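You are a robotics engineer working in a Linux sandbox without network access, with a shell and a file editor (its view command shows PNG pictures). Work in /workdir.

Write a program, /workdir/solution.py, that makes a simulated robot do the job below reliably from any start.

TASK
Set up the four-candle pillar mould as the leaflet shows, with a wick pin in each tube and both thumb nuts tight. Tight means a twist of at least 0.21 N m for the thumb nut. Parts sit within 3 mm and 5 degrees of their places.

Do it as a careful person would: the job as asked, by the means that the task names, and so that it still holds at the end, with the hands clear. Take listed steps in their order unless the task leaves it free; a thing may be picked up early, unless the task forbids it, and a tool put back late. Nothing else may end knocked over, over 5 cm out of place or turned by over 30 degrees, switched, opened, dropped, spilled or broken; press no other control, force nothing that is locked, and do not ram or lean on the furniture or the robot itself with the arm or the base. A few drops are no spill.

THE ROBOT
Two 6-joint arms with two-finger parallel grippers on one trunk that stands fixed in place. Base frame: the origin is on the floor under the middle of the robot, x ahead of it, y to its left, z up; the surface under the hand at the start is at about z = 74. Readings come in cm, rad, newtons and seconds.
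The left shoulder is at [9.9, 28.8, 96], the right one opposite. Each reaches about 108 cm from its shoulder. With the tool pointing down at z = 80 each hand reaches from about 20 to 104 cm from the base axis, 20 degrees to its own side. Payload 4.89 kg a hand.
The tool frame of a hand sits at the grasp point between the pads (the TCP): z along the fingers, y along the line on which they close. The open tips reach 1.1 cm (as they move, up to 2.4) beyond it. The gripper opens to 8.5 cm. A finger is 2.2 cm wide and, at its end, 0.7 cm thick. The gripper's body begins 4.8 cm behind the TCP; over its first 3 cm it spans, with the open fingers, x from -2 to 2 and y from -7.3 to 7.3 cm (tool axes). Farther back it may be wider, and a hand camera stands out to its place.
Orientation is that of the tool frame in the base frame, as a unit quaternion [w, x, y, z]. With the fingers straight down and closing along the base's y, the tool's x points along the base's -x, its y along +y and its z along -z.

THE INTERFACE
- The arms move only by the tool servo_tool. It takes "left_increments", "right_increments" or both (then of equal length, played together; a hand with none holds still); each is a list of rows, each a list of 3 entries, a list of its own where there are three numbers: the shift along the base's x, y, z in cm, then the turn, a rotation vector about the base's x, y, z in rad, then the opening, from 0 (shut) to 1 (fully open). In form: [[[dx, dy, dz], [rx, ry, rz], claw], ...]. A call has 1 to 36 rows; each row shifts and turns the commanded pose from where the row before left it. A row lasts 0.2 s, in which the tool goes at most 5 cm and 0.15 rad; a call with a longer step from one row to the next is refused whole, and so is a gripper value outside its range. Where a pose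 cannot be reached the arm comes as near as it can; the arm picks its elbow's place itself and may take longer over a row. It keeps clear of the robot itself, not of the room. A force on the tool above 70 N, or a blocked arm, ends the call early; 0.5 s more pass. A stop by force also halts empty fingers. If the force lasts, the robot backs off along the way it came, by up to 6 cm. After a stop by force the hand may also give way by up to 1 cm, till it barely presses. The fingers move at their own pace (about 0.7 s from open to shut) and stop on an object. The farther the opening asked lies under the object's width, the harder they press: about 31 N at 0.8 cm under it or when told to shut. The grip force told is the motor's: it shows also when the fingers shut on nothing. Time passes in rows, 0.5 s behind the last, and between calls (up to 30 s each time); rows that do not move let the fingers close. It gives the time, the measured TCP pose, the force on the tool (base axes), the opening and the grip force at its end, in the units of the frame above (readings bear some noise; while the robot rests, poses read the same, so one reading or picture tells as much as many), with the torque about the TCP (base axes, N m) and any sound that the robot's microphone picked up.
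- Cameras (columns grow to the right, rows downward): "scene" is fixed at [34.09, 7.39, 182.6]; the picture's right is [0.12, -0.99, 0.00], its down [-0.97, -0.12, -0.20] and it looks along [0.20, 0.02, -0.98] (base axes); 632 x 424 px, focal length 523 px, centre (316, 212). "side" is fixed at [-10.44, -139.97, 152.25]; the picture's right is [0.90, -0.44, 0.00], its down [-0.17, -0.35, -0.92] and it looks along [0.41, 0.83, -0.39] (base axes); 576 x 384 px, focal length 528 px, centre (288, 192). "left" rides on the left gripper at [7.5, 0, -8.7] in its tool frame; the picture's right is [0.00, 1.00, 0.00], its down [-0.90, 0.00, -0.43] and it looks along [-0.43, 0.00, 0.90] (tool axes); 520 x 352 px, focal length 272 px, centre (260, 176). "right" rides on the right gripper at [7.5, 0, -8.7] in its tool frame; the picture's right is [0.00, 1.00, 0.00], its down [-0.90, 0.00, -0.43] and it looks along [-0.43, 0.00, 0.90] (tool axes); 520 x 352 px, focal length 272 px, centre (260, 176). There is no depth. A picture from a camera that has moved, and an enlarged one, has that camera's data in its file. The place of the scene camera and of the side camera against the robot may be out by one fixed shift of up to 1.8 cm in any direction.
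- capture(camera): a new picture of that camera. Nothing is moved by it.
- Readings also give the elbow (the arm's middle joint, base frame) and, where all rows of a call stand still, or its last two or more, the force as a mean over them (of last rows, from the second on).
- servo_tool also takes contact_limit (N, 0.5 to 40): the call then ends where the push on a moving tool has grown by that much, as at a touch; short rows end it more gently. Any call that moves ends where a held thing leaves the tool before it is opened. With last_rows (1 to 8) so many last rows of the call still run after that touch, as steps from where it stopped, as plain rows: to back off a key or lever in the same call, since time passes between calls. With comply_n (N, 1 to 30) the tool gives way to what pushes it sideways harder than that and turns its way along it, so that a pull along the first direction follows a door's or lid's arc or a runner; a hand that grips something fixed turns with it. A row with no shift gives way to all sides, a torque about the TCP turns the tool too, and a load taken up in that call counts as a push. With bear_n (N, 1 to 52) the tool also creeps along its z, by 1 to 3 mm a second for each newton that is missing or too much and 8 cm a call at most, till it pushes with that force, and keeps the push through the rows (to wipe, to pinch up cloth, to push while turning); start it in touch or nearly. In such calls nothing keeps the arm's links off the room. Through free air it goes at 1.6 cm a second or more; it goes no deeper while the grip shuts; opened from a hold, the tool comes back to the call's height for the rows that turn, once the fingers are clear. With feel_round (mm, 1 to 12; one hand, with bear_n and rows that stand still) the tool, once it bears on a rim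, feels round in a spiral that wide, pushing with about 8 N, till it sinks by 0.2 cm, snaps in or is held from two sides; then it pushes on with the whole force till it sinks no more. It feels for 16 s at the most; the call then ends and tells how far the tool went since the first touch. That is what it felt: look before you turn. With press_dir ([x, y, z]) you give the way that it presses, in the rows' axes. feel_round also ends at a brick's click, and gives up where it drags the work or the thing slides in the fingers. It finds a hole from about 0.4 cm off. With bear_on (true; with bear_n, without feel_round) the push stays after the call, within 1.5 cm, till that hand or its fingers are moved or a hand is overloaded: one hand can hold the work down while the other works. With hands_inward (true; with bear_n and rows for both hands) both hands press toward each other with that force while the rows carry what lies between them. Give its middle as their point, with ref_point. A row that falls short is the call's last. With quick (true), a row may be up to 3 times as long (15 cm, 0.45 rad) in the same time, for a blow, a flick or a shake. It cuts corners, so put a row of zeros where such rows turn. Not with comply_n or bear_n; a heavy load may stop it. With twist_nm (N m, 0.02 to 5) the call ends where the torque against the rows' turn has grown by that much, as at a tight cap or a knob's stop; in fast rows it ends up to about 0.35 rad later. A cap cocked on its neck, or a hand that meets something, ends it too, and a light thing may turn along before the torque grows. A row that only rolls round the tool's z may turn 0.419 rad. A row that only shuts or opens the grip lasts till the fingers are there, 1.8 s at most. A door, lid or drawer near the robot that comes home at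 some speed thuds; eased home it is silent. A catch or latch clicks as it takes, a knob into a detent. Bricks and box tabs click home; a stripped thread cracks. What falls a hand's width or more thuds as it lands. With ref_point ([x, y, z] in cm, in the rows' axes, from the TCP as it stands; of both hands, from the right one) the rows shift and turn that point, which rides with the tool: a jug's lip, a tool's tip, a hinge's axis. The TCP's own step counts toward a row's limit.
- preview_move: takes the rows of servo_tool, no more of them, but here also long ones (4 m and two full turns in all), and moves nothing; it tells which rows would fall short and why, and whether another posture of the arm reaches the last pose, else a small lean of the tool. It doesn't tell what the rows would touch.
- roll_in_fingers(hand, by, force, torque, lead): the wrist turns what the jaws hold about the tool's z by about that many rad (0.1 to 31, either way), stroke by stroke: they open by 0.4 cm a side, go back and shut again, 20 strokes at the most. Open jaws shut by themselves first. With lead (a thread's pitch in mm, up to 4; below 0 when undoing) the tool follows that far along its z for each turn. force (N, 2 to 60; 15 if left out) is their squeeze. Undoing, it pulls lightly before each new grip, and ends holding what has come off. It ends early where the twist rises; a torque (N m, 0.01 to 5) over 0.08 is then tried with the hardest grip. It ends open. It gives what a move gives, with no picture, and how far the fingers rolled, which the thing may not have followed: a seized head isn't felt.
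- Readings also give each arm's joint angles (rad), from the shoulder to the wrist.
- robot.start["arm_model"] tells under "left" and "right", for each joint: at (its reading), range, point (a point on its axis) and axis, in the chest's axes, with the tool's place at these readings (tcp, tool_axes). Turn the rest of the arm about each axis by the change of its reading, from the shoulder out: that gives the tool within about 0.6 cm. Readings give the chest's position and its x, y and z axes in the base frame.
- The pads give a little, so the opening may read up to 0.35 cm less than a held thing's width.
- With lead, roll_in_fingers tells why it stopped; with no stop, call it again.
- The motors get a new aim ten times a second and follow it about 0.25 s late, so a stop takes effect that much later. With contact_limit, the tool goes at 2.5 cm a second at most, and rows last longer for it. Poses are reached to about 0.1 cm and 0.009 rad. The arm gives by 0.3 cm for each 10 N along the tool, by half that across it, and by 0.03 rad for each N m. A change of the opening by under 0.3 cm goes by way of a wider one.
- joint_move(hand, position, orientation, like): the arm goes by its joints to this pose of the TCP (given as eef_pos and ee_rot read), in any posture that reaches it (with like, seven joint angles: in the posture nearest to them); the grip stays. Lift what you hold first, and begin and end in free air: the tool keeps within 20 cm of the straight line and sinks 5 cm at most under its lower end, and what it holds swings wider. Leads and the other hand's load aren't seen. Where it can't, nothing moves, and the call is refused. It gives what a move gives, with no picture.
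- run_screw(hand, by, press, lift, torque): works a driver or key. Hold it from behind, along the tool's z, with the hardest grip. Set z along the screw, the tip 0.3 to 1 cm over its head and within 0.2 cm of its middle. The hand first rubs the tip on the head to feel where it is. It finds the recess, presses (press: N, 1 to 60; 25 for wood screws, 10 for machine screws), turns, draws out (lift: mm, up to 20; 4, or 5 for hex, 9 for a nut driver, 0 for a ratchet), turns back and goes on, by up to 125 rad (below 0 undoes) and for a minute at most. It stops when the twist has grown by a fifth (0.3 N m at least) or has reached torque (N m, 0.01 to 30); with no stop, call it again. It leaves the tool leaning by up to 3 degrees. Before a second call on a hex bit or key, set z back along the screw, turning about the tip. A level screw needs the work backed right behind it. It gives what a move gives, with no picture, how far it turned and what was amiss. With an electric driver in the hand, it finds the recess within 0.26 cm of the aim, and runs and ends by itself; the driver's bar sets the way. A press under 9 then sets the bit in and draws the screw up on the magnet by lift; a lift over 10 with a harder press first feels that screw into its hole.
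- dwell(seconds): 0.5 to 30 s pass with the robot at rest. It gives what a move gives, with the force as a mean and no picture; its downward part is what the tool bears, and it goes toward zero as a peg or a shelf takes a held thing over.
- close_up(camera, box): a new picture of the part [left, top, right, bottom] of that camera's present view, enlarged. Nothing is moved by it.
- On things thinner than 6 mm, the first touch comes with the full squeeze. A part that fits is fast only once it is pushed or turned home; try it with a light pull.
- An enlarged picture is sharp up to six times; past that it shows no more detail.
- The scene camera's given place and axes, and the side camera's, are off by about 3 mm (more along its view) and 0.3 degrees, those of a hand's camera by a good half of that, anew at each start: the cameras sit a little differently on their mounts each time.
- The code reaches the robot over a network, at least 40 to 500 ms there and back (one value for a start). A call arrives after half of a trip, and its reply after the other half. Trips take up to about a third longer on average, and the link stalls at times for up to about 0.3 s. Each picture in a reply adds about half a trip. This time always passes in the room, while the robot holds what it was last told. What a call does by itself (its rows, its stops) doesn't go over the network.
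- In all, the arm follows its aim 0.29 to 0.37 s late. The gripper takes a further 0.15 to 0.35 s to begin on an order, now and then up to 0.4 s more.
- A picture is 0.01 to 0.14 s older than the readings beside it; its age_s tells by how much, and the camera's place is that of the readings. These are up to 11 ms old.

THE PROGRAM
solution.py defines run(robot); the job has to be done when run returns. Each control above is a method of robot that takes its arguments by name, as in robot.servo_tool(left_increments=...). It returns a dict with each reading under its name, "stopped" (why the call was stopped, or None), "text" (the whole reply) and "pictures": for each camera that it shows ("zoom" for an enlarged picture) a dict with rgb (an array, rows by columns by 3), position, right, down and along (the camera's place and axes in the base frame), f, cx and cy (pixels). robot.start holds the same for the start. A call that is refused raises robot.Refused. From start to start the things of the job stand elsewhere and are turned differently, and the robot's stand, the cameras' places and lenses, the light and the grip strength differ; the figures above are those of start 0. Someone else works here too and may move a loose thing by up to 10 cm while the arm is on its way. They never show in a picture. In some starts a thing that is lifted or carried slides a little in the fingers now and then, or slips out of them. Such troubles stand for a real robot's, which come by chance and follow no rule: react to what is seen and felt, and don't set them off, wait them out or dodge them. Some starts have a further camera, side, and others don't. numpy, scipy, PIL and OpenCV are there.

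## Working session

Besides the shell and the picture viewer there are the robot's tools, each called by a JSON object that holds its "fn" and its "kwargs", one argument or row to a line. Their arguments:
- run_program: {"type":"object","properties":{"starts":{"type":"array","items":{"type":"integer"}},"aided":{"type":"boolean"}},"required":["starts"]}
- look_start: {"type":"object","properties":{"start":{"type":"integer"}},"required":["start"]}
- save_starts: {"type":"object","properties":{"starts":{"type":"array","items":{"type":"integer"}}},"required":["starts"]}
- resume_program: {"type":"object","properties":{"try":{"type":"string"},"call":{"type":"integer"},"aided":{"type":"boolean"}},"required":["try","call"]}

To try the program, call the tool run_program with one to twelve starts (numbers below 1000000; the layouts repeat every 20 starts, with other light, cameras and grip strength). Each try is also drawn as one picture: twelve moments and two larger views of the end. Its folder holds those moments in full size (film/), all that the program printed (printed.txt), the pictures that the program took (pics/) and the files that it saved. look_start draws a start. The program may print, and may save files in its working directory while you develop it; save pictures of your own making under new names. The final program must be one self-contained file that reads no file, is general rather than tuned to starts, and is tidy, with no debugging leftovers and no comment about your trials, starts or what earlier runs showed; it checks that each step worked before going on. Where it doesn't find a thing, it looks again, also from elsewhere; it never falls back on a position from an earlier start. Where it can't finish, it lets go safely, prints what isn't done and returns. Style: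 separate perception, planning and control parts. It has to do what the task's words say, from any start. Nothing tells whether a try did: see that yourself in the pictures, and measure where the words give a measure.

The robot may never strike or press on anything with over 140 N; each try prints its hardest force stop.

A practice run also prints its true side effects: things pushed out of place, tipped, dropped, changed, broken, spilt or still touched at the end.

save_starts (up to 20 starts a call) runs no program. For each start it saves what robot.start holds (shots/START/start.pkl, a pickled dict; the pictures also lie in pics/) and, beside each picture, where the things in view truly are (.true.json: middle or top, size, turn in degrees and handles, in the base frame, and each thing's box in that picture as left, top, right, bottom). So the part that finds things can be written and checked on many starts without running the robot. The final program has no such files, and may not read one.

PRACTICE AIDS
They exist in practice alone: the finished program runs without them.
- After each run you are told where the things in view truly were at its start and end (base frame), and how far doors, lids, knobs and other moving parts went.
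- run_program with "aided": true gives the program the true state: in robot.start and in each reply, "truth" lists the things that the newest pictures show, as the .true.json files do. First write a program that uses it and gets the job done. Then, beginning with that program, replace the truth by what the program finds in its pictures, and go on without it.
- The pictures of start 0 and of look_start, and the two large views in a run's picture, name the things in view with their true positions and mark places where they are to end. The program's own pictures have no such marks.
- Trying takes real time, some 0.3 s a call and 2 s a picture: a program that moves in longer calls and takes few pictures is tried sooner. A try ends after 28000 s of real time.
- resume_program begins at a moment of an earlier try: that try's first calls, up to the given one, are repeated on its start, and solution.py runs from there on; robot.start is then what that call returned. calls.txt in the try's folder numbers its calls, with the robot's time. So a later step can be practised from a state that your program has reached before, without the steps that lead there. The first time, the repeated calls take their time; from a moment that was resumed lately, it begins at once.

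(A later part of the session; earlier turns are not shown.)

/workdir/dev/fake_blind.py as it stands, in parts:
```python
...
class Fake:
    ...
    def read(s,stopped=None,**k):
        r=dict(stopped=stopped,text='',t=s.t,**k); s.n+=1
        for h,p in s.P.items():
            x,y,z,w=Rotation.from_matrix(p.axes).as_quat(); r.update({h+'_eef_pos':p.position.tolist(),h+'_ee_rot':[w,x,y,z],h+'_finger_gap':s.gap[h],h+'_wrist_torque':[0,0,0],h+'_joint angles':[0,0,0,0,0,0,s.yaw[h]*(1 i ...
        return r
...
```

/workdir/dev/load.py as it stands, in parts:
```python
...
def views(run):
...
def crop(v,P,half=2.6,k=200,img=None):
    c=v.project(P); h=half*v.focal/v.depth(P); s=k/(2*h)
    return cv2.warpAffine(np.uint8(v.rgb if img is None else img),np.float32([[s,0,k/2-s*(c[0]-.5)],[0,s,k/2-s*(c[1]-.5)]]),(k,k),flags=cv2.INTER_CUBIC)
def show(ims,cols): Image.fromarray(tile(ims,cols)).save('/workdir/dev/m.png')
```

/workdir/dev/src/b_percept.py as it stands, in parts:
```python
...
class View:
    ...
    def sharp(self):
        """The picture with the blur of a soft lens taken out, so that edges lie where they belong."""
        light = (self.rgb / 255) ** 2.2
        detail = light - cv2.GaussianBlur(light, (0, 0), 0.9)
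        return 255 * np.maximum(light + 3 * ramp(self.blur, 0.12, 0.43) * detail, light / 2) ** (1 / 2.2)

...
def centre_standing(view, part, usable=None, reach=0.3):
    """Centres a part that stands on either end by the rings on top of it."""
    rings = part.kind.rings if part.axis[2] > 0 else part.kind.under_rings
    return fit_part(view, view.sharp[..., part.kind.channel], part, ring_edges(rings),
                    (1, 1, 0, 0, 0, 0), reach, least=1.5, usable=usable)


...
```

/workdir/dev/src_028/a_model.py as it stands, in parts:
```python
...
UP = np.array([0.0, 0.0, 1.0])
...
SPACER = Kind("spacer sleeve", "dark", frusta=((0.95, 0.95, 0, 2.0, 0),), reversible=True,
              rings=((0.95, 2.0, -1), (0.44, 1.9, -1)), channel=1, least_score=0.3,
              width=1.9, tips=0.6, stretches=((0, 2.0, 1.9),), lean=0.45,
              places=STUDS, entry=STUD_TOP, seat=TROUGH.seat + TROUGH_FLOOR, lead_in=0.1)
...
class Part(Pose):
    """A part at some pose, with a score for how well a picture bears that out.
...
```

```bash
cd /workdir/runs; grep "ROLL\|TWIST\|roll_in\|##\|END" 034_start1771/log.txt | cut -c1-330 | head -60; grep END 034*/log.txt
```

```text
   [374 t=1032.9] roll_in_fingers None ['fingers rolled: 16.581', 'strokes: 6']
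   [375 t=1073.0] roll_in_fingers None ['fingers rolled: 8.412', 'strokes: 4']
     ROLL [375 1073.0] (25, 0.1) 24.993000000000002 [72.96 -23.78 90.75]
   [396 t=1195.6] roll_in_fingers None ['fingers rolled: 16.232', 'strokes: 6']
   [397 t=1237.3] roll_in_fingers None ['fingers rolled: 8.762', 'strokes: 4']
     ROLL [397 1237.3] (25, 0.1) 24.994 [72.94 1.80 91.04]
   [405 t=1304.5] roll_in_fingers the twist at the wrist rose to the torque asked for ['fingers rolled: 10.629', 'strokes: 6', 'stopped: the twist at the wrist rose to the torque asked for']
     ROLL [405 1304.5] (16, 0.1) 10.629 [72.99 1.78 90.68]
   [406 t=1316.4] roll_in_fingers None ['fingers rolled: -2.496', 'strokes: 2']
     ROLL [406 1316.4] (-2.5, 0.32) 2.496 [72.90 1.79 90.71]
     TWIST [414 1340.7] False [(None, -0.01, 20.7, 2.94), (None, 0.07, 21.1, 2.94), (None, -0.03, 0.1, 4.65)] turned 0.612
   [415 t=1416.1] roll_in_fingers the twist at the wrist rose to the torque asked for ['fingers rolled: 12.846', 'strokes: 9', 'stopped: the twist at the wrist rose to the torque asked for']
     ROLL [415 1416.1] (16, 0.32) 12.846 [73.02 -23.81 90.55]
     TWIST [426 1445.2] False [(None, -0.03, 20.4, 3.02), (None, 0.04, 20.6, 3.02), (None, -0.03, 0.1, 4.61)] turned 0.612
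   [427 t=1517.1] roll_in_fingers the twist at the wrist rose to the torque asked for ['fingers rolled: 9.913', 'strokes: 8', 'stopped: the twist at the wrist rose to the torque asked for']
     ROLL [427 1517.1] (16, 0.32) 9.913 [72.96 1.81 90.58]
     TWIST [435 1542.3] False [(None, -0.07, 21.0, 3.0), (None, 0.13, 20.5, 3.0), (None, 0.01, 0.2, 4.63)] turned 0.612
   [436 t=1603.8] roll_in_fingers None ['fingers rolled: 14.486', 'strokes: 6']
   [437 t=1629.0] roll_in_fingers None ['fingers rolled: 1.518', 'strokes: 2']
     ROLL [437 1629.0] (16, 0.32) 16.004 [72.96 -23.82 90.96]
     TWIST [446 1655.3] True [(None, 0.0, 20.8, 2.92), ('stopped in row 33 (right hand)', 0.0, 20.7, 2.92), (None, 0.01, 0.0, 4.63)] turned 0.559
     TWIST [456 1683.2] False [(None, 0.02, 20.7, 2.99), (None, 0.15, 20.5, 2.99), (None, -0.02, 0.1, 4.69)] turned 0.609
   [457 t=1745.4] roll_in_fingers None ['fingers rolled: 11.362', 'strokes: 7']
   [458 t=1776.3] roll_in_fingers None ['fingers rolled: 4.643', 'strokes: 3']
     ROLL [458 1776.3] (16, 0.32) 16.005 [72.90 -23.86 90.74]
     TWIST [466 1800.8] True [(None, -0.04, 20.6, 2.88), ('stopped in row 34 (right hand)', -0.03, 21.1, 2.91), (None, 0.0, 0.1, 4.67)] turned 0.580
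     TWIST [474 1825.4] False [(None, 0.05, 20.8, 2.95), (None, 0.13, 20.7, 3.03), (None, 0.01, 0.0, 4.65)] turned 0.610
   [475 t=1887.3] roll_in_fingers None ['fingers rolled: 14.486', 'strokes: 6']
   [476 t=1920.2] roll_in_fingers None ['fingers rolled: 1.518', 'strokes: 3']
     ROLL [476 1920.2] (16, 0.32) 16.004 [72.88 -23.88 90.41]
     TWIST [485 1940.6] True [(None, -0.03, 21.2, 2.94), ('stopped in row 5 (right hand):', -0.04, 20.8, 2.94), (None, -0.04, 0.0, 4.69)] turned 0.064
     TWIST [494 1967.3] False [(None, 0.04, 20.4, 2.99), (None, 0.17, 20.8, 3.0), (None, -0.01, 0.2, 4.61)] turned 0.614
   [495 t=1983.9] roll_in_fingers the twist at the wrist rose to the torque asked for ['fingers rolled: 0.855', 'strokes: 2', 'stopped: the twist at the wrist rose to the torque asked for']
     ROLL [495 1983.9] (16, 0.32) 0.855 [72.92 -23.94 90.73]
     TWIST [506 2006.5] True [(None, 0.02, 20.6, 2.91), ('stopped in row 5 (right hand):', -0.05, 20.5, 2.91), (None, -0.01, 0.1, 4.64)] turned 0.062
## [506 2006.5] Trying again: the thumb nuts don't stay tight.
   [512 t=2028.5] roll_in_fingers the twist at the wrist rose to the torque asked for ['fingers rolled: 0.017', 'strokes: 2', 'stopped: the twist at the wrist rose to the torque asked for']
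     ROLL [512 2028.5] (16, 0.1) 0.017 [73.06 1.76 90.94]
     TWIST [523 2057.4] False [(None, 0.0, 20.9, 2.95), (None, 0.18, 20.8, 2.98), (None, -0.03, 0.0, 4.61)] turned 0.613
   [524 t=2131.6] roll_in_fingers None ['fingers rolled: 12.881', 'strokes: 7']
   [525 t=2153.4] roll_in_fingers None ['fingers rolled: 3.124', 'strokes: 3']
     ROLL [525 2153.4] (16, 0.32) 16.005 [72.96 -23.84 90.81]
     TWIST [533 2178.1] False [(None, -0.02, 21.2, 2.94), (None, 0.17, 21.5, 2.94), (None, -0.01, 0.1, 4.63)] turned 0.613
   [534 t=2238.5] roll_in_fingers None ['fingers rolled: 10.996', 'strokes: 7']
   [535 t=2291.8] roll_in_fingers None ['fingers rolled: 5.009', 'strokes: 6']
     ROLL [535 2291.8] (16, 0.32) 16.005000000000003 [73.00 1.77 90.83]
     TWIST [543 2317.1] False [(None, 0.01, 20.6, 2.99), (None, 0.13, 20.5, 2.99), (None, -0.01, 0.0, 4.61)] turned 0.610
   [544 t=2387.8] roll_in_fingers None ['fingers rolled: 9.739', 'strokes: 8']
   [545 t=2434.2] roll_in_fingers None ['fingers rolled: 6.266', 'strokes: 6']
     ROLL [545 2434.2] (16, 0.32) 16.005000000000003 [72.84 -23.83 90.85]
     TWIST [553 2454.5] True [(None, -0.04, 20.6, 2.94), ('stopped in row 10 (right hand)', -0.08, 20.5, 2.9), (None, -0.01, 0.1, 4.64)] turned 0.146
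     TWIST [562 2481.0] False [(None, 0.02, 21.5, 2.96), (None, 0.23, 21.0, 2.99), (None, -0.02, 0.0, 4.6)] turned 0.609
   [563 t=2535.1] roll_in_fingers it turns too hard, or the strokes slip, at about 0.30 N m ['fingers rolled: 5.376', 'strokes: 6', 'stopped: it turns too hard, or the strokes slip, at about 0.30 N m']
     ROLL [563 2535.1] (16, 0.32) 5.376 [72.93 -23.92 90.76]
     TWIST [572 2560.9] False [(None, 0.01, 20.8, 2.95), (None, 0.01, 20.5, 2.92), (None, -0.01, 0.0, 4.67)] turned 0.613
   [573 t=2625.8] roll_in_fingers None ['fingers rolled: 9.529', 'strokes: 6']
   [574 t=2672.7] roll_in_fingers None ['fingers rolled: 6.475', 'strokes: 6']
     ROLL [574 2672.7] (16, 0.32) 16.003999999999998 [73.06 1.70 90.79]
     TWIST [582 2700.1] False [(None, 0.07, 21.1, 2.96), (None, 0.22, 21.0, 2.99), (None, -0.01, 0.2, 4.61)] turned 0.611
   [583 t=2760.4] roll_in_fingers None ['fingers rolled: 11.345', 'strokes: 7']
034_start1523/log.txt:END [563 2342.9] real 3744
034_start1566/log.txt:END [449 1294.9] real 1890
034_start1708/log.txt:END [478 1489.4] real 2039
034_start1729/log.txt:END [455 1384.0] real 1956
034_start1750/log.txt:END [732 2124.2] real 2943
034_start1771/log.txt:END [719 3813.4] real 6010
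034_start1794/log.txt:END [434 1308.9] real 1897
034_start1815/log.txt:END [469 1372.9] real 2075
034_start1836/log.txt:END [459 1524.2] real 2166
034_start1858/log.txt:END [516 1646.8] real 2268
034_start1879/log.txt:END [517 1456.7] real 2083
034_start1882/log.txt:END [445 1317.7] real 1899
```

```bash
cd /workdir/runs; awk '/TAKE pouring/{p=1} p' 034_start1750/log.txt | cut -c1-260 | head -120; for d in 02[4-8]* 034*; do [ -f $d/log.txt ] && echo $d $(grep -c TWIST $d/log.txt) $(grep TWIST $d/log.txt | awk '{print substr($4,1,1)}' | tr -d '\n') $(grep -A3 "TAKE thumb" $d/log.txt | grep "got gap" | awk '{print $5}' | tr '\n' ' '); done
```

```text
[381 835.4] TAKE pouring trough right [73.1 3.2 75.1] 0.95  ang [75 0] room 0.95 gap 7.2 
     got gap 5.41 N 40.4 held [0.08 0.00 2.59] [-0.00 -0.00 -1.00]
     level 9
     touch [397 891.2] tcp [62.85 4.04 89.31] goal z 88.31 foot [0.01 0.02 86.72] F [0.5, -0.5, -3.0] (0.3, 3)
     IN [398 896.1] 0.0 foot [-0.04 0.00 85.03]
     inspect True [62.9 3.9 86.1] 
[404 896.1] TAKE spacer sleeve right [53.0 -24.0 75.0] 0.69  ang [0 0] room 2.00 gap 3.7 
     got gap 1.9 N 40.7 held [0.09 0.00 2.98] [0.00 0.00 -1.00]
     level 7
     touch [422 944.0] tcp [62.75 -8.67 91.85] goal z 91.33 foot [-12.73 0.04 88.87] F [-0.1, -0.8, -0.4] (0.15, 3)
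     IN [423 951.1] -12.8 foot [-12.74 0.01 85.94]
     inspect True [62.8 -8.9 86.9] 
[429 951.1] TAKE spacer sleeve right [46.1 3.8 75.0] 0.51  ang [0 0] room 2.00 gap 3.7 
     got gap 1.89 N 41.1 held [0.05 0.00 2.98] [-0.00 -0.00 -1.00]
     level 3
   [436 t=981.9] servo_tool stopped in row 8 (right hand): the held thing left the tool; the comma []
## [437 983.5] Trying again: the spacer sleeve slipped out of the fingers.
   round [439 983.5] spacer sleeve [51.4 16.7 74.0] {}
     stray [445 983.5] ('[51.38 14.88 75.00]', '[0.00 0.00 1.00]', '0.58', '')
[445 983.5] TAKE spacer sleeve right [51.4 14.9 75.0] 0.58 stray ang [0 0] room 2.00 gap 3.7 
     got gap 2.0 N 40.6 held [0.06 0.00 3.14] [-0.00 -0.00 -1.00]
     level 5
     touch [458 1035.9] tcp [62.86 16.78 92.16] goal z 91.49 foot [12.89 0.08 89.02] F [-0.7, 0.4, 0.4] (0.15, 3)
   [459 t=1053.2] servo_tool None ['the right tool went since the first touch: [0.02, -0.04, 0.0]']
     feel_round [459 1053.2] foot [12.86 0.04 89.02] F [0.5, 1.8, 2.6]
     level 17
     touch [468 1067.1] tcp [62.86 16.76 92.16] goal z 91.49 foot [12.83 0.08 89.02] F [1.0, 0.1, 1.0] (0.15, 3)
   [469 t=1084.4] servo_tool None ['the right tool went since the first touch: [-0.05, -0.06, 0.0]']
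     feel_round [469 1084.4] foot [12.73 0.09 89.01] F [0.6, -1.7, 7.0]
     level 17
     touch [477 1097.0] tcp [63.03 16.83 92.17] goal z 91.49 foot [12.95 -0.08 89.03] F [-0.1, -0.2, 1.2] (0.15, 3)
   [478 t=1114.4] servo_tool None ['the right tool went since the first touch: [-0.01, -0.06, 0.0]']
     feel_round [478 1114.4] foot [12.89 -0.09 89.02] F [1.4, 0.6, 4.1]
     level 17
     touch [486 1126.8] tcp [62.68 16.59 92.16] goal z 91.49 foot [12.70 0.25 89.02] F [0.6, 0.6, 1.8] (0.15, 3)
   [487 t=1142.6] servo_tool stopped in row 2 (right hand): it sank and bears again, or is held fro ['the right tool went since the first touch: [-0.23, -1.01, -0.68]']
     feel_round [487 1142.6] foot [11.66 0.45 88.34] F [-0.4, -0.9, 0.5]
     touch [488 1147.3] tcp [62.56 15.54 90.14] goal z 88.76 foot [11.61 0.35 87.00] F [-0.1, -1.0, 1.5] (0.12, 12)
## [489 1150.2] Trying again: the spacer sleeve won't go home.
     touch [495 1168.3] tcp [49.83 15.96 77.12] goal z 76.34 foot [11.93 13.14 73.98] F [-0.2, 1.0, 0.9] (0.15, 3)
     release ang [-0 -0] slant 0 low 73.97
     SETDOWN [499 1168.3] [49.8 16.0 75.0] 
   round [501 1168.3] spacer sleeve [49.8 16.0 74.0] {}
[507 1168.3] TAKE spacer sleeve right [49.9 15.9 75.0] 0.36  ang [0 0] room 2.00 gap 3.7 
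     got gap 2.0 N 40.9 held [-0.06 0.00 3.00] [0.01 -0.00 -1.00]
     level 3
     touch [522 1216.1] tcp [62.96 16.80 92.02] goal z 91.35 foot [12.80 -0.02 89.02] F [0.3, 0.2, 0.7] (0.15, 3)
   [523 t=1233.4] servo_tool None ['the right tool went since the first touch: [0.03, -0.07, 0.0]']
     feel_round [523 1233.4] foot [12.76 -0.11 89.02] F [-0.5, 2.0, 3.1]
     level 17
     touch [532 1247.7] tcp [62.97 16.83 92.01] goal z 91.35 foot [12.80 0.00 89.01] F [-0.3, 0.0, 1.7] (0.15, 3)
   [533 t=1265.0] servo_tool None ['the right tool went since the first touch: [0.01, -0.07, 0.0]']
     feel_round [533 1265.0] foot [12.70 0.04 89.04] F [1.6, 2.2, 5.6]
     level 17
     touch [544 1281.7] tcp [63.10 16.96 92.03] goal z 91.35 foot [12.95 -0.14 89.03] F [-0.5, -0.9, 0.1] (0.15, 3)
   [545 t=1299.0] servo_tool None ['the right tool went since the first touch: [0.06, -0.08, 0.0]']
     feel_round [545 1299.0] foot [12.84 -0.19 89.04] F [2.8, -0.7, 6.2]
     level 17
     touch [555 1314.4] tcp [62.80 16.69 92.03] goal z 91.35 foot [12.69 0.16 89.03] F [-0.3, -0.9, 0.6] (0.15, 3)
   [556 t=1331.7] servo_tool None ['the right tool went since the first touch: [-0.4, 0.48, -0.01]']
     feel_round [556 1331.7] foot [13.17 0.57 89.03] F [-1.2, -1.8, 3.8]
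## [557 1333.7] Trying again: the spacer sleeve won't go home.
     touch [563 1351.6] tcp [49.94 13.98 76.98] goal z 76.21 foot [9.92 12.95 73.98] F [0.5, 0.3, 0.9] (0.15, 3)
     release ang [0 0] slant 0 low 73.98
     SETDOWN [567 1351.6] [50.0 14.0 75.0] 
     base [569 1351.6] True [-0.04 -0.04] -0.0003 1.00
   round [569 1351.6] spacer sleeve [50.0 14.0 74.0] {}
[573 1351.6] TAKE spacer sleeve right [50.1 13.9 75.0] 0.30  ang [0 0] room 2.00 gap 3.7 
     got gap 2.01 N 40.6 held [0.14 0.00 3.10] [-0.01 -0.00 -1.00]
     level 3
     touch [587 1396.1] tcp [62.91 16.64 92.12] goal z 91.45 foot [12.83 0.03 89.02] F [1.1, 0.1, 1.0] (0.15, 3)
   [588 t=1413.4] servo_tool None ['the right tool went since the first touch: [0.02, -0.1, 0.0]']
     feel_round [588 1413.4] foot [12.72 0.01 89.02] F [1.5, -0.1, 5.8]
     level 17
     touch [597 1428.0] tcp [62.93 16.59 92.13] goal z 91.45 foot [12.75 0.02 89.03] F [-0.7, -0.8, 1.2] (0.15, 3)
   [598 t=1445.3] servo_tool None ['the right tool went since the first touch: [0.0, -0.04, 0.0]']
     feel_round [598 1445.3] foot [12.73 0.01 89.03] F [-1.3, 1.1, 4.8]
     level 17
     touch [607 1459.4] tcp [63.06 16.87 92.11] goal z 91.45 foot [12.99 -0.09 89.01] F [0.5, 0.3, 1.3] (0.15, 3)
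   [608 t=1478.3] servo_tool None ['the right tool went since the first touch: [-0.39, 1.02, -3.17]']
     feel_round [608 1478.3] foot [14.05 0.38 85.86] F [-0.1, -0.9, 5.5]
     IN [608 1478.3] 12.8 foot [14.05 0.38 85.86]
     base [612 1478.3] True [0.04 -0.05] 0.0016 1.00
     inspect False [63.0 16.7 86.9] 
## [614 1478.3] Trying again: the spacer sleeve isn't seen at its place.
   round [616 1478.3] spacer sleeve [63.0 16.8 74.0] {}
[621 1478.3] TAKE thumb nut left [59.9 -16.2 74.8] 0.98  ang [30 0] room 0.85 gap 4.8 
     got gap 2.88 N 40.8 held [0.01 0.00 2.90] [-0.01 -0.00 -1.00]
     level 9
     base [630 1478.3] True [-0.04 0.05] 0.0027 1.00
     touch [636 1535.1] tcp [62.82 -8.81 91.54] goal z 91.25 foot [-12.77 -0.02 88.64] F [-0.4, 0.6, 0.2] (0.15, 3)
     spin [637 1540.7] foot [-12.74 -0.01 88.58] F [0.1, 0.5, 4.2]
     touch [638 1541.8] tcp [62.81 -8.80 91.49] goal z 91.98 foot [-12.74 -0.01 88.59] F [0.3, 1.0, 0.9] (0.1, 3)
     IN [638 1541.8] -12.8 foot [-12.74 -0.01 88.59]
   [639 t=1607.7] roll_in_fingers None ['fingers rolled: 17.279', 'strokes: 7']
   [640 t=1647.8] roll_in_fingers None ['fingers rolled: 7.714', 'strokes: 4']
     ROLL [640 1647.8] (25, 0.1) 24.993000000000002 [62.82 -8.81 91.09]
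[644 1647.8] TAKE thumb nut right [77.5 -29.5 74.8] 0.97  ang [0 0] room 2.00 gap 4.8 
     got gap 2.92 N 41.0 held [0.15 0.00 2.82] [-0.01 -0.00 -1.00]
     level 11
     touch [656 1686.3] tcp [63.00 16.86 91.35] goal z 91.17 foot [12.78 -0.07 88.53] F [0.1, 0.3, 0.7] (0.15, 3)
     spin [657 1691.9] foot [12.92 -0.09 88.45] F [2.5, 3.6, 1.3]
     touch [658 1693.5] tcp [62.94 16.67 91.27] goal z 91.77 foot [12.91 -0.08 88.45] F [4.0, 4.2, 0.9] (0.1, 3)
     IN [658 1693.5] 12.8 foot [12.91 -0.08 88.45]
   [659 t=1758.0] roll_in_fingers None ['fingers rolled: 16.057', 'strokes: 6']
   [660 t=1799.1] roll_in_fingers None ['fingers rolled: 8.936', 'strokes: 4']
     ROLL [660 1799.1] (25, 0.1) 24.993 [62.91 16.77 90.85]
   [666 t=1858.2] roll_in_fingers the twist at the wrist rose to the torque asked for ['fingers rolled: 9.023', 'strokes: 6', 'stopped: the twist at the wrist rose to the torque asked for']
     ROLL [666 1858.2] (16, 0.1) 9.023 [62.92 16.78 90.77]
   [667 t=1882.1] roll_in_fingers None ['fingers rolled: -2.496', 'strokes: 3']
     ROLL [667 1882.1] (-2.5, 0.32) 2.496 [63.00 16.73 90.87]
     base [670 1882.1] True [-0.03 -0.05] 0.0004 0.95
     TWIST [675 1902.5] False [(None, 0.01, 41.1, 2.91), (None, 0.07, 40.7, 2.91), (None, 0.0, 0.1, 4.57)] turned 0.609
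   [676 t=1962.8] roll_in_fingers the twist at the wrist rose to the torque asked for ['fingers rolled: 11.624', 'strokes: 7', 'stopped: the twist at the wrist rose to the torque asked for']
     ROLL [676 1962.8] (16, 0.32) 11.624 [62.80 -8.80 90.53]
     base [679 1962.8] True [0.07 0.04] -0.0010 1.00
   [684 t=1983.0] servo_tool None ['heard: thud, thud']
     TWIST [685 1984.8] False [(None, 0.01, 40.4, 2.95), (None, 0.03, 40.6, 2.95), (None, -0.01, 0.0, 4.69)] turned 0.611
   [686 t=2011.2] roll_in_fingers the twist at the wrist rose to the torque asked for ['fingers rolled: 2.269', 'strokes: 3', 'stopped: the twist at the wrist rose to the torque asked for']
     ROLL [686 2011.2] (16, 0.32) 2.269 [62.85 16.77 90.84]
024_start33 5 FFTTT 38.7 38.5
024_start35 5 FFTTT 21.9 22.1
024_start37 5 FFTTT 35.4 35.6
024_start49 5 FFTTT 22.3 22.6
025_start105 7 FFTFTTT 28.3 28.5 28.7
025_start38 5 FFTTT 31.3 30.8
025_start39 5 FFTTT 24.7 24.9
025_start40 5 FFTTT 24.0 23.8
025_start43 8 FFTTFTTT 27.7 27.8
025_start44 5 FFTTT 42.0 42.1
025_start46 5 FFTTT 34.1 33.3
025_start72 5 FFTTT 38.8 38.6
026_start105 5 FFTTT 28.8 28.5 28.8
026_start35 7 FFTFTTT 21.5 21.7
026_start43 5 FFTTT 27.6 27.7
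026_start49 7 FFTFTTT 22.5 22.7
028_start1412 5 FFTTT 39.4 39.3 40.1
028_start1501 5 FFTTT 28.7 29.0
028_start1523 0
028_start1545 5 FFTTT 39.6 39.6 39.8
028_start1566 0
028_start1584 5 FFTTT 39.7 40.2
028_start1613 5 FFTTT 25.7 25.7
028_start1637 5 FFTTT 41.1 41.2 40.4 41.3
034_start1523 18 FFFFFFFTTFFTFTFTTT 20.8 21.0
034_start1566 5 FFTTT 36.4 36.5
034_start1708 5 FFTTT 29.7 29.9 30.1 29.8
034_start1729 5 FFTTT 20.6 20.5
034_start1750 6 FFFTTT 40.8 41.0
034_start1771 30 FFFTFTFTFTFFFTFFFFFTFTFTFFFFFF 20.7 20.7
034_start1794 5 FFTTT 20.9 20.8
034_start1815 5 FFTTT 37.1 36.7
034_start1836 5 FFTTT 26.9 26.4
034_start1858 5 FFTTT 38.0 38.1
034_start1879 5 FFTTT 44.1 44.0 43.7
034_start1882 5 FFTTT 37.6 37.6
```

```bash
cd /workdir/dev; cat > tmp.py <<'E'
exec(open("load.py").read())
V=views('../runs/034_start1750'); ims=[]
for n,v in V.items():
    P=None
    if 425<n<431: P=[46.1,3.8,75]
    if 437<n<446: P=[51.4,14.9,75]
    if 497<n<508: P=[49.9,15.9,75]
    if 565<n<574: P=[50.1,13.9,75]
    if 610<n<620: P=[62.6,17.7,87]
    if P is None or v.held: continue
    P=np.array(P); im=crop(v,P,2.6,220,v.sharp.clip(0,255)); cv2.putText(im,f'{n} {v.label[:10]} {centre_standing(v,Part(P-UP,kind=SPACER)).score:.2f}',(2,12),0,.45,(255,255,0)); ims.append(im)
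show(ims,6)
E
python3 tmp.py; grep -h -A1 "TAKE spacer" ../runs/0[23]*/log.txt | grep "got gap" | awk '{print $3}' | sort | uniq -c | tr '\n' ';'; echo; grep -h "TAKE spacer" ../runs/02[4-9]*/log.txt ../runs/03*/log.txt | grep -v stray | sed 's/.*\] \(0\.[0-9]*\) .*/\1/' | sort | head -20 | tr '\n' ' '; sed -n 140,260p src/a_model.py; grep -h -B1 -A2 "stray \[" ../runs/0[23]*/log.txt | grep -A3 "round.*spacer" | cut -c1-200 | head -60
```

```text
      1 1.82;      9 1.83;     12 1.84;     11 1.85;      7 1.86;     11 1.87;     14 1.88;     22 1.89;      8 1.9;      5 1.91;      2 2.0;      1 2.01;
0.30 0.30 0.36 0.39 0.40 0.44 0.45 0.47 0.47 0.49 0.50 0.50 0.51 0.51 0.51 0.51 0.52 0.53 0.53 0.53     def hulls(self):
        """The corner points of each convex piece."""
        return ([box_corners((-x / 2, -y / 2, 0), (x / 2, y / 2, z))
                 for x, y, z in filter(None, (self.plate, self.walls))]
                + [np.vstack([r0 * spokes(24) + [x, 0, z0], r1 * spokes(24) + [x, 0, z1]])
                   for r0, r1, z0, z1, x in self.frusta])

    @cached_property
    def surface(self):
        def steps(low, high):
            return np.linspace(low, high, int((high - low) / 0.7) + 2)

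        def face(x, y, z):
            return np.stack(np.meshgrid(steps(-x / 2, x / 2), steps(-y / 2, y / 2), z), -1)[:, :, 0]

        points = [np.interp(z, (z0, z1), (r0, r1)) * spokes(12) + [x, 0, z]
                  for r0, r1, z0, z1, x in self.frusta for z in steps(z0, z1)]
        if self.plate:
            points += list(face(*self.plate))
        if self.walls:
            top = face(*self.walls)
            points += [top[0], top[-1], top[:, 0], top[:, -1]]
        return np.vstack(points)

    @cached_property
    def height(self):
        return float(self.surface[:, 2].max())

    @cached_property
    def radius(self):
        return float(self.surface[:, 0].max())


BASE = Kind("base", "bright", plate=(29.6, 8.6, BASE_TOP - TABLE),
            frusta=tuple((0.4, 0.4, BASE_TOP - TABLE, STUD_TOP - TABLE, x) for x in STUDS))
PIN = Kind("wick pin", "bright", frusta=((1.1, 1.1, 0, 0.8, 0), (0.15, 0.15, 0.8, 13.2, 0)),
           rings=((1.1, 0.8, 1),), channel=0, least_score=0.75,
           width=0.3, tips=10.4, stretches=((3.5, 5.5, 0.3), (10.2, 12.2, 0.3)), lean=0.3,
           places=SOCKETS, entry=BASE_TOP, seat=BASE_TOP - 0.9)
SEAL = Kind("seal", "red",
            frusta=((2.2, 2.2, 0, 0.8, 0), (1.68, 1.68, 0.8, 1.6, 0), (1.68, 1.46, 1.6, 2.0, 0)),
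            rings=((1.46, 2.0, 1), (0.91, 2.0, -1)), under_rings=((2.2, 0, 1), (0.5, 0, -1)),
            top_lead=-0.2, channel=0, least_score=0.35,
            width=3.35, tips=0.95, stretches=((0, 0.8, 4.4),), lean=0.8,
            places=SOCKETS, entry=PIN_TOP, seat=BASE_TOP)
TUBE = Kind("tube", "blue", frusta=((2.0, 2.0, 0, 9.0, 0),), reversible=True,
            rings=((1.99, 9.0, 1), (1.70, 9.0, -1)), channel=2, least_score=0.35,
            width=4.0, tips=6.6, stretches=((3.8, 5.8, 4.0), (6.4, 8.4, 4.0)), lean=0.22,
            places=SOCKETS, entry=BASE_TOP + 2.0, seat=BASE_TOP + 0.8, lead_in=-1.0)
TROUGH = Kind("pouring trough", "bright", plate=(28.6, 5.4, TROUGH_FLOOR),
              walls=(TROUGH_WALLS, 5.4, 2.2), least_score=0.45, width=5.4, tips=0.6,
              places=(0.0,), entry=STUD_TOP, seat=TABLE + 11.02, lead_in=0.1)
SPACER = Kind("spacer sleeve", "dark", frusta=((0.95, 0.95, 0, 2.0, 0),), reversible=True,
              rings=((0.95, 2.0, -1), (0.44, 1.9, -1)), channel=1, least_score=0.3,
              width=1.9, tips=0.6, stretches=((0, 2.0, 1.9),), lean=0.45,
              places=STUDS, entry=STUD_TOP, seat=TROUGH.seat + TROUGH_FLOOR, lead_in=0.1)
NUT = Kind("thumb nut", "yellow", frusta=((0.9, 0.9, 0, 0.5, 0), (1.5, 1.5, 0.5, 1.6, 0)),
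           rings=((1.43, 1.6, 1), (0.43, 1.6, -1)), under_rings=((0.9, 0, 1), (0.43, 0, -1)),
           top_lead=0.13, channel=0, least_score=0.6,
           width=3.0, tips=0.4, stretches=((0.5, 1.6, 3.0),), lean=0.45,
           places=STUDS, entry=STUD_TOP, seat=SPACER.seat + 2.0)
ROUND_KINDS = (PIN, SEAL, TUBE, SPACER, NUT)
LEAFLET_ORDER = (PIN, SEAL, TUBE, TROUGH, SPACER, NUT)


@dataclass(eq=False)
class Part(Pose):
    """A part at some pose, with a score for how well a picture bears that out.

    A stray is one that was found by its outline in several views, as it lay after a fall.
    """
    kind: Kind = None
    score: float = 0.0
    stray: bool = False

    @classmethod
    def level(cls, kind, x, y, heading=0.0, z=TABLE, score=0.0):
        return cls(np.array([x, y, z]), Rotation.from_rotvec(heading * UP).as_matrix(), kind, score)

    @property
    def slant(self):
        return float(np.arccos(np.clip(self.axis[2], -1, 1)))

    @property
    def stands_on_table(self):
        return self.slant < 0.01 and self.position[2] < TABLE + 0.01

    @property
    def middle(self):
        return self.at(self.kind.height / 2)

    @property
    def waist(self):
        """The middle of the widest piece."""
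        _, _, low, high, _ = max(self.kind.frusta)
        return self.at((low + high) / 2)

    @property
    def lowest(self):
        return float(np.vstack(self.hulls())[:, 2].min())

    def at(self, height):
        return self.position + height * self.axis

    def flipped(self):
        return self.turned(np.pi * self.axes[:, 0], self.middle)

    def reversed(self):
        """The part the other way up, with its widest piece where it was."""
        return self.turned(np.pi * self.axes[:, 0], self.waist)

    def aimed(self, axis, about):
        """The part, turned the short way till it points along this axis."""
        return self.turned(rotation_between(self.axis, axis), about)

    def hulls(self):
        return [self.world(hull) for hull in self.kind.hulls]

    def surface(self):
        return self.world(self.kind.surface)

   round [439 983.5] spacer sleeve [51.4 16.7 74.0] {}
     stray [445 983.5] ('[51.38 14.88 75.00]', '[0.00 0.00 1.00]', '0.58', '')
[445 983.5] TAKE spacer sleeve right [51.4 14.9 75.0] 0.58 stray ang [0 0] room 2.00 gap 3.7 
     got gap 2.0 N 40.6 held [0.06 0.00 3.14] [-0.00 -0.00 -1.00]
```

View /workdir/dev/m.png

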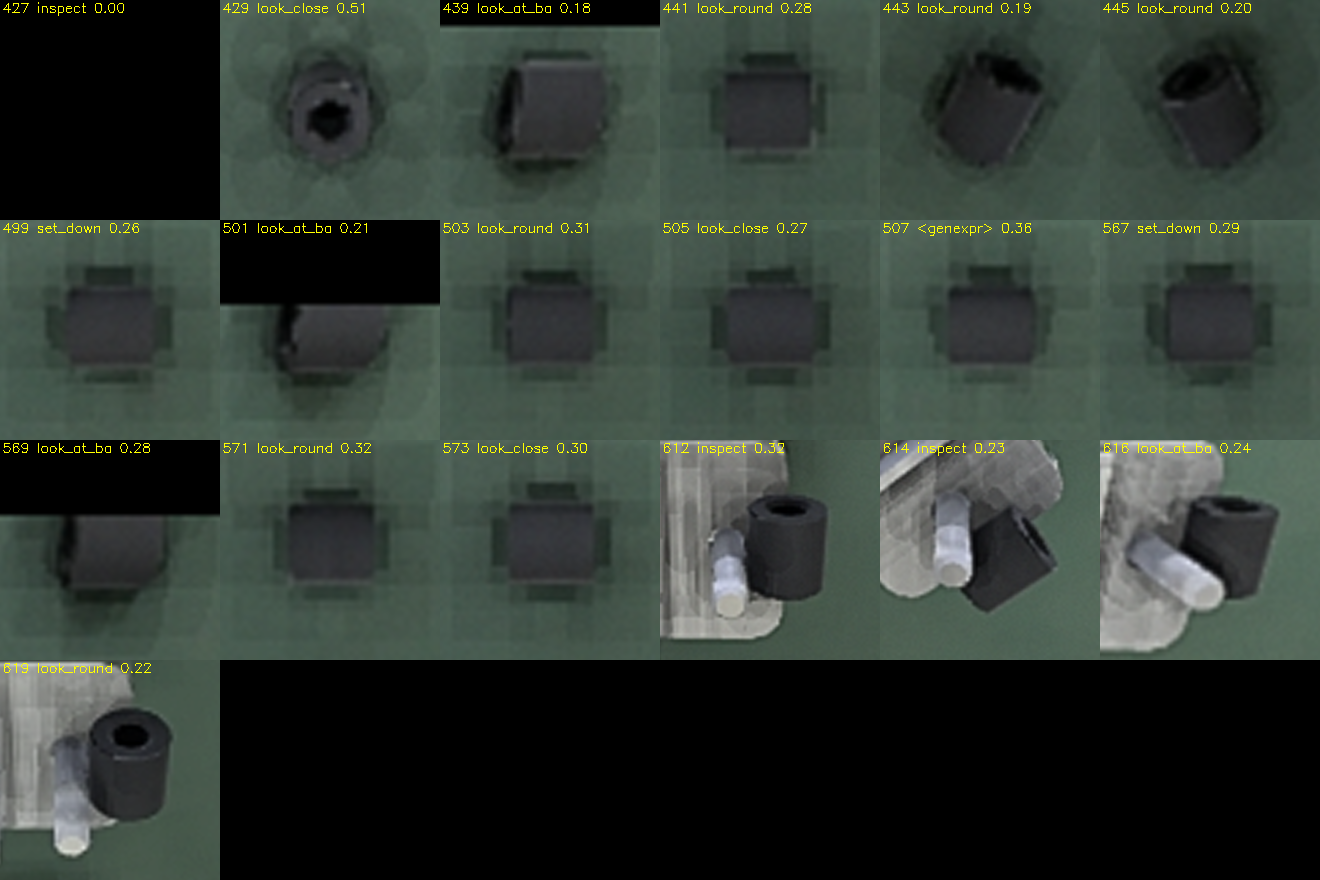

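```bash
cd /workdir/dev; cp -r src src_034; cat cases.py; sed -n 1,260p src/c_plan.py; grep -l "round.*spacer" ../runs/*/log.txt; grep -A12 "spacer sleeve slipped" ../runs/028_start1637/log.txt | cut -c1-200
```

```text
from load import *
def cases(runs):
    out=[]
    for run in runs:
        R=records('../runs/'+run); V=views('../runs/'+run)
        for r in R:
            if r['tag']!='stray': continue
            vs=[V[n] for n in sorted(V) if n<=r['n']][-3:]
            kind=KINDS[r['kind']]; known=[undump(p) for p in r['known']]
            T={}
            for v in vs:
                for x in v.truth:
                    if kind.name[-4:] in x['name']: T[tuple(x['centre'])]=x
            T=[x for x in T.values() if not any(p.kind is kind and np.linalg.norm(p.middle-x['centre'])<1.2 for p in known)]
            out.append(dict(run=run,n=r['n'],views=vs,kind=kind,known=known,centre=r['centre'],truth=T))
    return out
if __name__=='__main__':
    for c in cases(['018_start0','018_start3','018_start24','018_start26']):
        print(c['run'][4:],c['n'],c['kind'].name,np.round(c['centre'],0),c['views'][0].rec['h'],[int(np.degrees(v.tool.tool_angles[0])) for v in c['views']],[(x['centre'],x.get('tilt')) for x in c['truth']])


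# =============================================================================================
# Planning
# =============================================================================================

SAFE_LEVEL = STUD_TOP + 1.9
ARM_LENGTH, ARM_OFFSET, WRIST_LENGTH, TOOL_LENGTH, HOUSING = 81.6, 13.4, 10.0, 24.2, 6.5
WALL, LEAFLET = 72.0, 18.0    # how far left of the base's middle, and how far behind it, they may begin
YAWS = np.radians(np.arange(-120, 121, 15))
TILTS = np.radians(np.arange(-60, 61, 7.5))
SEARCH_GRIDS = (((-12, 8), (-45, -15, 15, 45)), ((-16, 2, 16), (-55, -28, 0, 28, 55)))


# ---- reach and paths ------------------------------------------------------------------------

def spare_reach(shoulder, pose):
    """How far a pose is from where the arm is stretched out, or nears the other, parked hand."""
    x, y, _ = pose.position
    wrist = pose.position - TOOL_LENGTH * pose.axis - shoulder
    out = np.sqrt(max(wrist[:2] @ wrist[:2] - ARM_OFFSET ** 2, 0))
    lean = np.arctan2(pose.axis[:2] @ unit(wrist[:2]), -pose.axis[2])
    stretch = np.hypot(out - WRIST_LENGTH * np.cos(lean), wrist[2] - WRIST_LENGTH * np.sin(lean))
    return min(ARM_LENGTH - stretch, np.sign(shoulder[1]) * y + 0.6 * x - 8)


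def within_reach(shoulder, pose, spare):
    """The pose, drawn toward the shoulder as far as the arm needs."""
    for _ in range(3):
        lack = max(spare - spare_reach(shoulder, pose), 0)
        pose = pose.shifted(lack * unit((shoulder - pose.position) * [1, 1, 0]))
    return pose


def parking_pose(shoulder, base):
    return Pose.of_tool([40, np.clip(base.position[1] + 44 * np.sign(shoulder[1]), -50, 45), 112])


def viewpoint(target, distance, yaw=0.0, tilt=0.0, off_axis=0.15):
    """The pose from which the camera has the target in the part of its view above the fingers."""
    pose = Pose.of_tool(np.zeros(3), yaw, tilt)
    sight = CAMERA_AXES @ [0, -np.sin(off_axis), np.cos(off_axis)]
    return pose.shifted(target - pose.world(CAMERA_AT + distance * sight))


def aloft(pose, held=None, level=SAFE_LEVEL):
    """The pose straight above or below, at which the hand and its load just clear this level."""
    lowest = tip_height(pose, 0) - 0.3
    if held:
        lowest = min(lowest, held.carried_by(pose).lowest)
    return pose.shifted((level - lowest) * UP)


def beside(pose, base, coming_from):
    """A stop next to the base, so that a part passes over no more of the mould than it has to."""
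    back = unit(np.cross(base.axes[:, 0], UP) * np.sign(base.axes[1, 0]))
    return pose.shifted((9 if (coming_from - base.position) @ back > 5 else -11.5) * back)


def poses_between(start, goal, shares, winding):
    """Poses on the straight way; winding is the whole turns in the start's yaw."""
    angles = start.tool_angles + [winding, 0, 0]
    return [Pose.of_tool(start.position + s * (goal.position - start.position),
                         *(angles + s * (goal.tool_angles - angles))) for s in shares]


def rows_through(poses, opening):
    return [[(b.position - a.position).tolist(),
             Rotation.from_matrix(b.axes @ a.axes.T).as_rotvec().tolist(), opening]
            for a, b in zip(poses, poses[1:])]


def straight_path(start, goal, stride, winding):
    """Poses along a straight line, one for each row, starting and ending gently."""
    turn = np.abs(goal.tool_angles - start.tool_angles - [winding, 0, 0]).sum()
    steps = max(np.linalg.norm(goal.position - start.position) / stride, turn / 0.14)
    ease = [0.3, 0.7] if steps > 1.5 else [0.5] if steps > 0.4 else []
    weights = ease + [1.0] * int(np.ceil(max(steps - 2 * sum(ease), 0 if ease else 1))) + ease[::-1]
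    return poses_between(start, goal, np.cumsum(weights) / sum(weights), winding)


# ---- room round the hand --------------------------------------------------------------------

def clearance(pose, boxes, obstacles):
    """The least distance, up to 2 cm, from the obstacles to these boxes of the gripper."""
    points = pose.local(obstacles)
    near = points[((points > boxes[:, 0].min(0) - 2) & (points < boxes[:, 1].max(0) + 2)).all(axis=1)]
    outside = np.maximum(boxes[:, None, 0] - near, near - boxes[:, None, 1])
    distance = np.linalg.norm(np.maximum(outside, 0), axis=2) + np.minimum(outside.max(axis=2), 0)
    return float(distance.min(initial=2))


def clears_table(pose):
    return pose.world(BODY_CORNERS)[:, 2].min() > TABLE + 2.2


def wrist_housings(shoulder, pose):
    """The middles of the three housings between the gripper and the forearm."""
    first = pose.position - TOOL_LENGTH * pose.axis
    outward, radial = np.sign(shoulder[1]), (first - shoulder) * [1, 1, 0]
    swing = np.arcsin(min(ARM_OFFSET / np.linalg.norm(radial), 1))
    ahead = Rotation.from_rotvec(outward * swing * UP).apply(unit(radial))
    lean = np.arctan2(pose.axis @ ahead, -pose.axis[2])
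    second = first - WRIST_LENGTH * (np.cos(lean) * ahead + np.sin(lean) * UP)
    return np.array([first, second, second + 12.7 * outward * np.cross(UP, ahead)])


def surrounding_room(points, base):
    """How far points keep from the table, the leaflet that leans back behind the parts, and the wall."""
    x, y, z = (points - base.position).T
    return float(np.min([z, (z - x + LEAFLET) / np.sqrt(2), WALL - y]))


def off_the_wall(pose, base):
    """The pose, moved to the right as far as the forearm needs to keep off the wall at any yaw."""
    excess = pose.position[1] + ARM_OFFSET + HOUSING + 7 - base.position[1] - WALL
    return pose.shifted([0, -max(excess, 0), 0])


def arm_room(shoulder, pose, base, obstacles):
    """How much room a pose leaves: in the arm's reach, and round its wrist."""
    housings = wrist_housings(shoulder, pose)
    apart = np.linalg.norm(housings[:, None] - obstacles, axis=2).min()
    free = min(apart, surrounding_room(housings, base)) - HOUSING - 1
    return min(free, spare_reach(shoulder, pose) - 0.3, spare_reach(shoulder, aloft(pose)) + 1)


def carrying_level(way, held, gap, bench):
    """The lowest level at which the hand and its load keep clear of everything along this way."""
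    obstacles, boxes = bench.obstacles(), gripper_boxes(gap)
    nearest = cKDTree(obstacles)

    def is_free(pose):
        load = held.carried_by(pose).surface()
        return min(clearance(pose, boxes, obstacles), nearest.query(load)[0].min(),
                   surrounding_room(np.vstack([load, pose.world(BODY_CORNERS)]), bench.base)) > 1.9

    return next((level for level in np.arange(TABLE + 3, SAFE_LEVEL - 1, 2)
                 if level > held.carried_by(way[0]).lowest
                 and all(is_free(aloft(pose, held, level)) for pose in way)), SAFE_LEVEL)


# ---- taking a part --------------------------------------------------------------------------

@dataclass
class Grasp:
    part: Part
    pose: Pose
    width: float
    gap: float
    room: float
    merit: float = 0.0

    @property
    def cramped(self):
        """Whether the hand had better lean to get at this part."""
        return self.room < 0.35 and self.part.kind in ROUND_KINDS


def yaws_along(heading):
    """The yaws within the wrist's range at which the jaws close across this direction."""
    return [yaw for yaw in (wrapped(heading), wrapped(heading + np.pi)) if abs(yaw) < 2.1]


def plan_grasp(part, obstacles):
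    """The way to take a standing part from above that leaves the most room round the gripper."""
    kind = part.kind
    centre = part.at(kind.tips + tip_reach(kind.width))
    grasps = []
    for yaw, margin in product(yaws_along(part.heading) if kind is TROUGH else YAWS[1:-1], (1.8, 0.9)):
        pose, gap = Pose.of_tool(centre, yaw), kind.width + margin
        room = clearance(pose, gripper_boxes(gap), obstacles)
        grasps.append(Grasp(part, pose, kind.width, gap, room,
                            min(room, 1.2) + 0.4 * margin - 0.1 * abs(yaw)))
    return max(grasps, key=lambda grasp: grasp.merit)


def room_to_take(shoulder, grasp, base):
    """What an arm has to spare at a grasp from above: of its reach, and toward the wall."""
    return min(spare_reach(shoulder, grasp.pose) - 0.3,
               surrounding_room(wrist_housings(shoulder, grasp.pose), base) - HOUSING)


def stray_poses(part):
    """Poses at which the pads have a fair bite of a part as it lies, each with its width and bite."""
    floor = part.lowest + 0.2
    yaws = YAWS if abs(part.axis[2]) > 0.96 else yaws_along(np.arctan2(part.axis[1], part.axis[0]))
    for (low, high, width), yaw, tilt, depth in product(part.kind.stretches, yaws, TILTS, (0.85, 0.35)):
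        pose = Pose.of_tool(np.zeros(3), yaw, tilt)
        pose = pose.shifted(part.at((low + high) / 2) - pose.world((tip_reach(width) - depth) * UP))
        pose = pose.shifted(max(floor - tip_height(pose, width), 0) * UP)
        x, _, z = pose.local([part.at(height) for height in np.linspace(low, high, 11)]).T
        bite = np.mean((np.abs(x) < 1.0) & (z < tip_reach(width) - 0.15)) * max((high - low) / 1.2, 1)
        if bite > 0.5 and clears_table(pose) and clearance(pose, BODY_BOXES, part.surface()) > 0.5:
            yield pose, width, 2 * min(bite, 1) + 0.8 * min(tip_reach(width) - z.mean(), 1)


def plan_rescues(part, bench, shoulders):
    """Ways to take a fallen or hemmed-in part, each with a hand; first those that stand it up best."""
    obstacles = bench.obstacles(part)
    obstacles = obstacles[obstacles[:, 2] > part.lowest + 0.25]
    ways = [part, part.flipped()] if part.kind.reversible else [part]
    options, slants = [], {}
    for way in (way for way in ways if len(ways) == 1 or way.axis[2] > -0.5):
        for pose, width, hold in stray_poses(way):
            held, tilt = in_fingers(way, pose), pose.tool_angles[1]
            key = (round(held.slant, 2), *np.round(held.position, 1), np.sign(held.axis[0]))
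            if key not in slants:
                slants[key] = min([slant for slant, _ in resting_tilts(held, width)]
                                  + [0.5 if upside_down(held) else np.pi])
            arm_rooms = {side: arm_room(shoulder, pose, bench.base, obstacles)
                         for side, shoulder in shoulders.items()}
            for margin in (2.4, 1.0):
                room = clearance(pose, gripper_boxes(width + margin), obstacles)
                for side, other in arm_rooms.items():
                    least = min(room, other)
                    merit = (2 * min(least, 0.8) - 20 * (least < 0.1) - 2 * max(slants[key], 0.1) + hold
                             + 0.3 * margin - 0.5 * tilt ** 2 - 0.1 * abs(pose.tool_angles[0])
                             + 0.02 * min(other, 10))
                    options.append((side, Grasp(way, pose, width, width + margin, least, merit)))
    return sorted(options, key=lambda option: -option[1].merit)


def in_fingers(part, pose):
    """A part in the tool frame once the jaws have shut: they centre it and turn it along the pads."""
    held = part.relative_to(pose)
    if part.kind is TROUGH:
        held = held.turned(-wrapped(2 * held.heading) / 2 * UP, held.position)
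    gripped = held.at((1.5 * UP - held.position) @ held.axis)
    return held.aimed(unit(held.axis * [1, 0, 1]), gripped).shifted([0, -gripped[1], 0])


def in_the_way(grasp, bench):
    """The loose part that leaves this grasp no room, if there is one."""
    others = [part for part in bench.loose if flat_distance(part.middle, grasp.part.middle) > 0.1]
    rooms = [clearance(grasp.pose, gripper_boxes(grasp.gap), part.surface()) for part in others]
    return others[int(np.argmin(rooms))] if min(rooms, default=1) < 0.1 else None


# ---- passing a part from hand to hand -------------------------------------------------------

def upside_down(held):
    """Whether a part is held by its underside, so that one hand alone can't stand it up."""
    return held.kind in (SEAL, NUT) and held.axis[2] > 0.87


def plan_handover(held, shoulder, base):
    """The poses of the giving and the taking hand: they lean together, with their jaws crosswise."""
    inward, lean = -np.sign(shoulder[1]), 3 * np.pi / 8
    giving = Pose.of_tool([base.position[0] - 12, 0, SAFE_LEVEL + 7], roll=inward * lean)
    part = held.carried_by(giving)
    giving = giving.turned(rotation_between(part.axis, giving.axis), part.waist)
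    taking = Pose.of_tool(part.waist, inward * np.pi / 2, lean)
    return giving, taking.drawn_back(tip_reach(2 * held.kind.radius) - 0.9)


# ---- setting a part down on the table -------------------------------------------------------

def touching_table(held, gap, spot, yaw, tilt):
    """The pose at which the held part, or else a finger tip, meets the table at this spot."""
../runs/018_start0/log.txt
../runs/018_start3/log.txt
../runs/025_start72/log.txt
../runs/028_start1637/log.txt
../runs/034_start1750/log.txt
## [380 809.3] Trying again: the spacer sleeve slipped out of the fingers.
   round [383 809.3] spacer sleeve [56.0 9.3 74.0] {}
[387 809.3] TAKE spacer sleeve right [55.2 3.0 75.0] 0.53  ang [0 0] room 2.00 gap 3.7 
     got gap 1.88 N 40.7 held [-0.01 0.00 3.05] [-0.00 0.00 -1.00]
     level 3
     touch [402 851.8] tcp [68.05 11.84 91.92] goal z 91.40 foot [12.81 -0.01 88.87] F [0.1, -0.2, 0.5] (0.15, 3)
     IN [403 858.8] 12.8 foot [12.76 0.02 85.86]
     inspect True [68.0 11.8 86.9] 
[409 858.8] TAKE thumb nut right [58.7 -13.9 74.8] 0.97  ang [45 0] room 1.13 gap 4.8 
     got gap 2.94 N 41.1 held [0.09 -0.00 2.73] [0.00 0.00 -1.00]
     level 9
     touch [424 899.7] tcp [68.01 -13.67 91.39] goal z 91.08 foot [-12.75 0.02 88.66] F [3.0, 1.7, 0.0] (0.15, 3)
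     spin [425 905.2] foot [-12.88 0.05 88.59] F [1.3, -0.3, 2.9]
```

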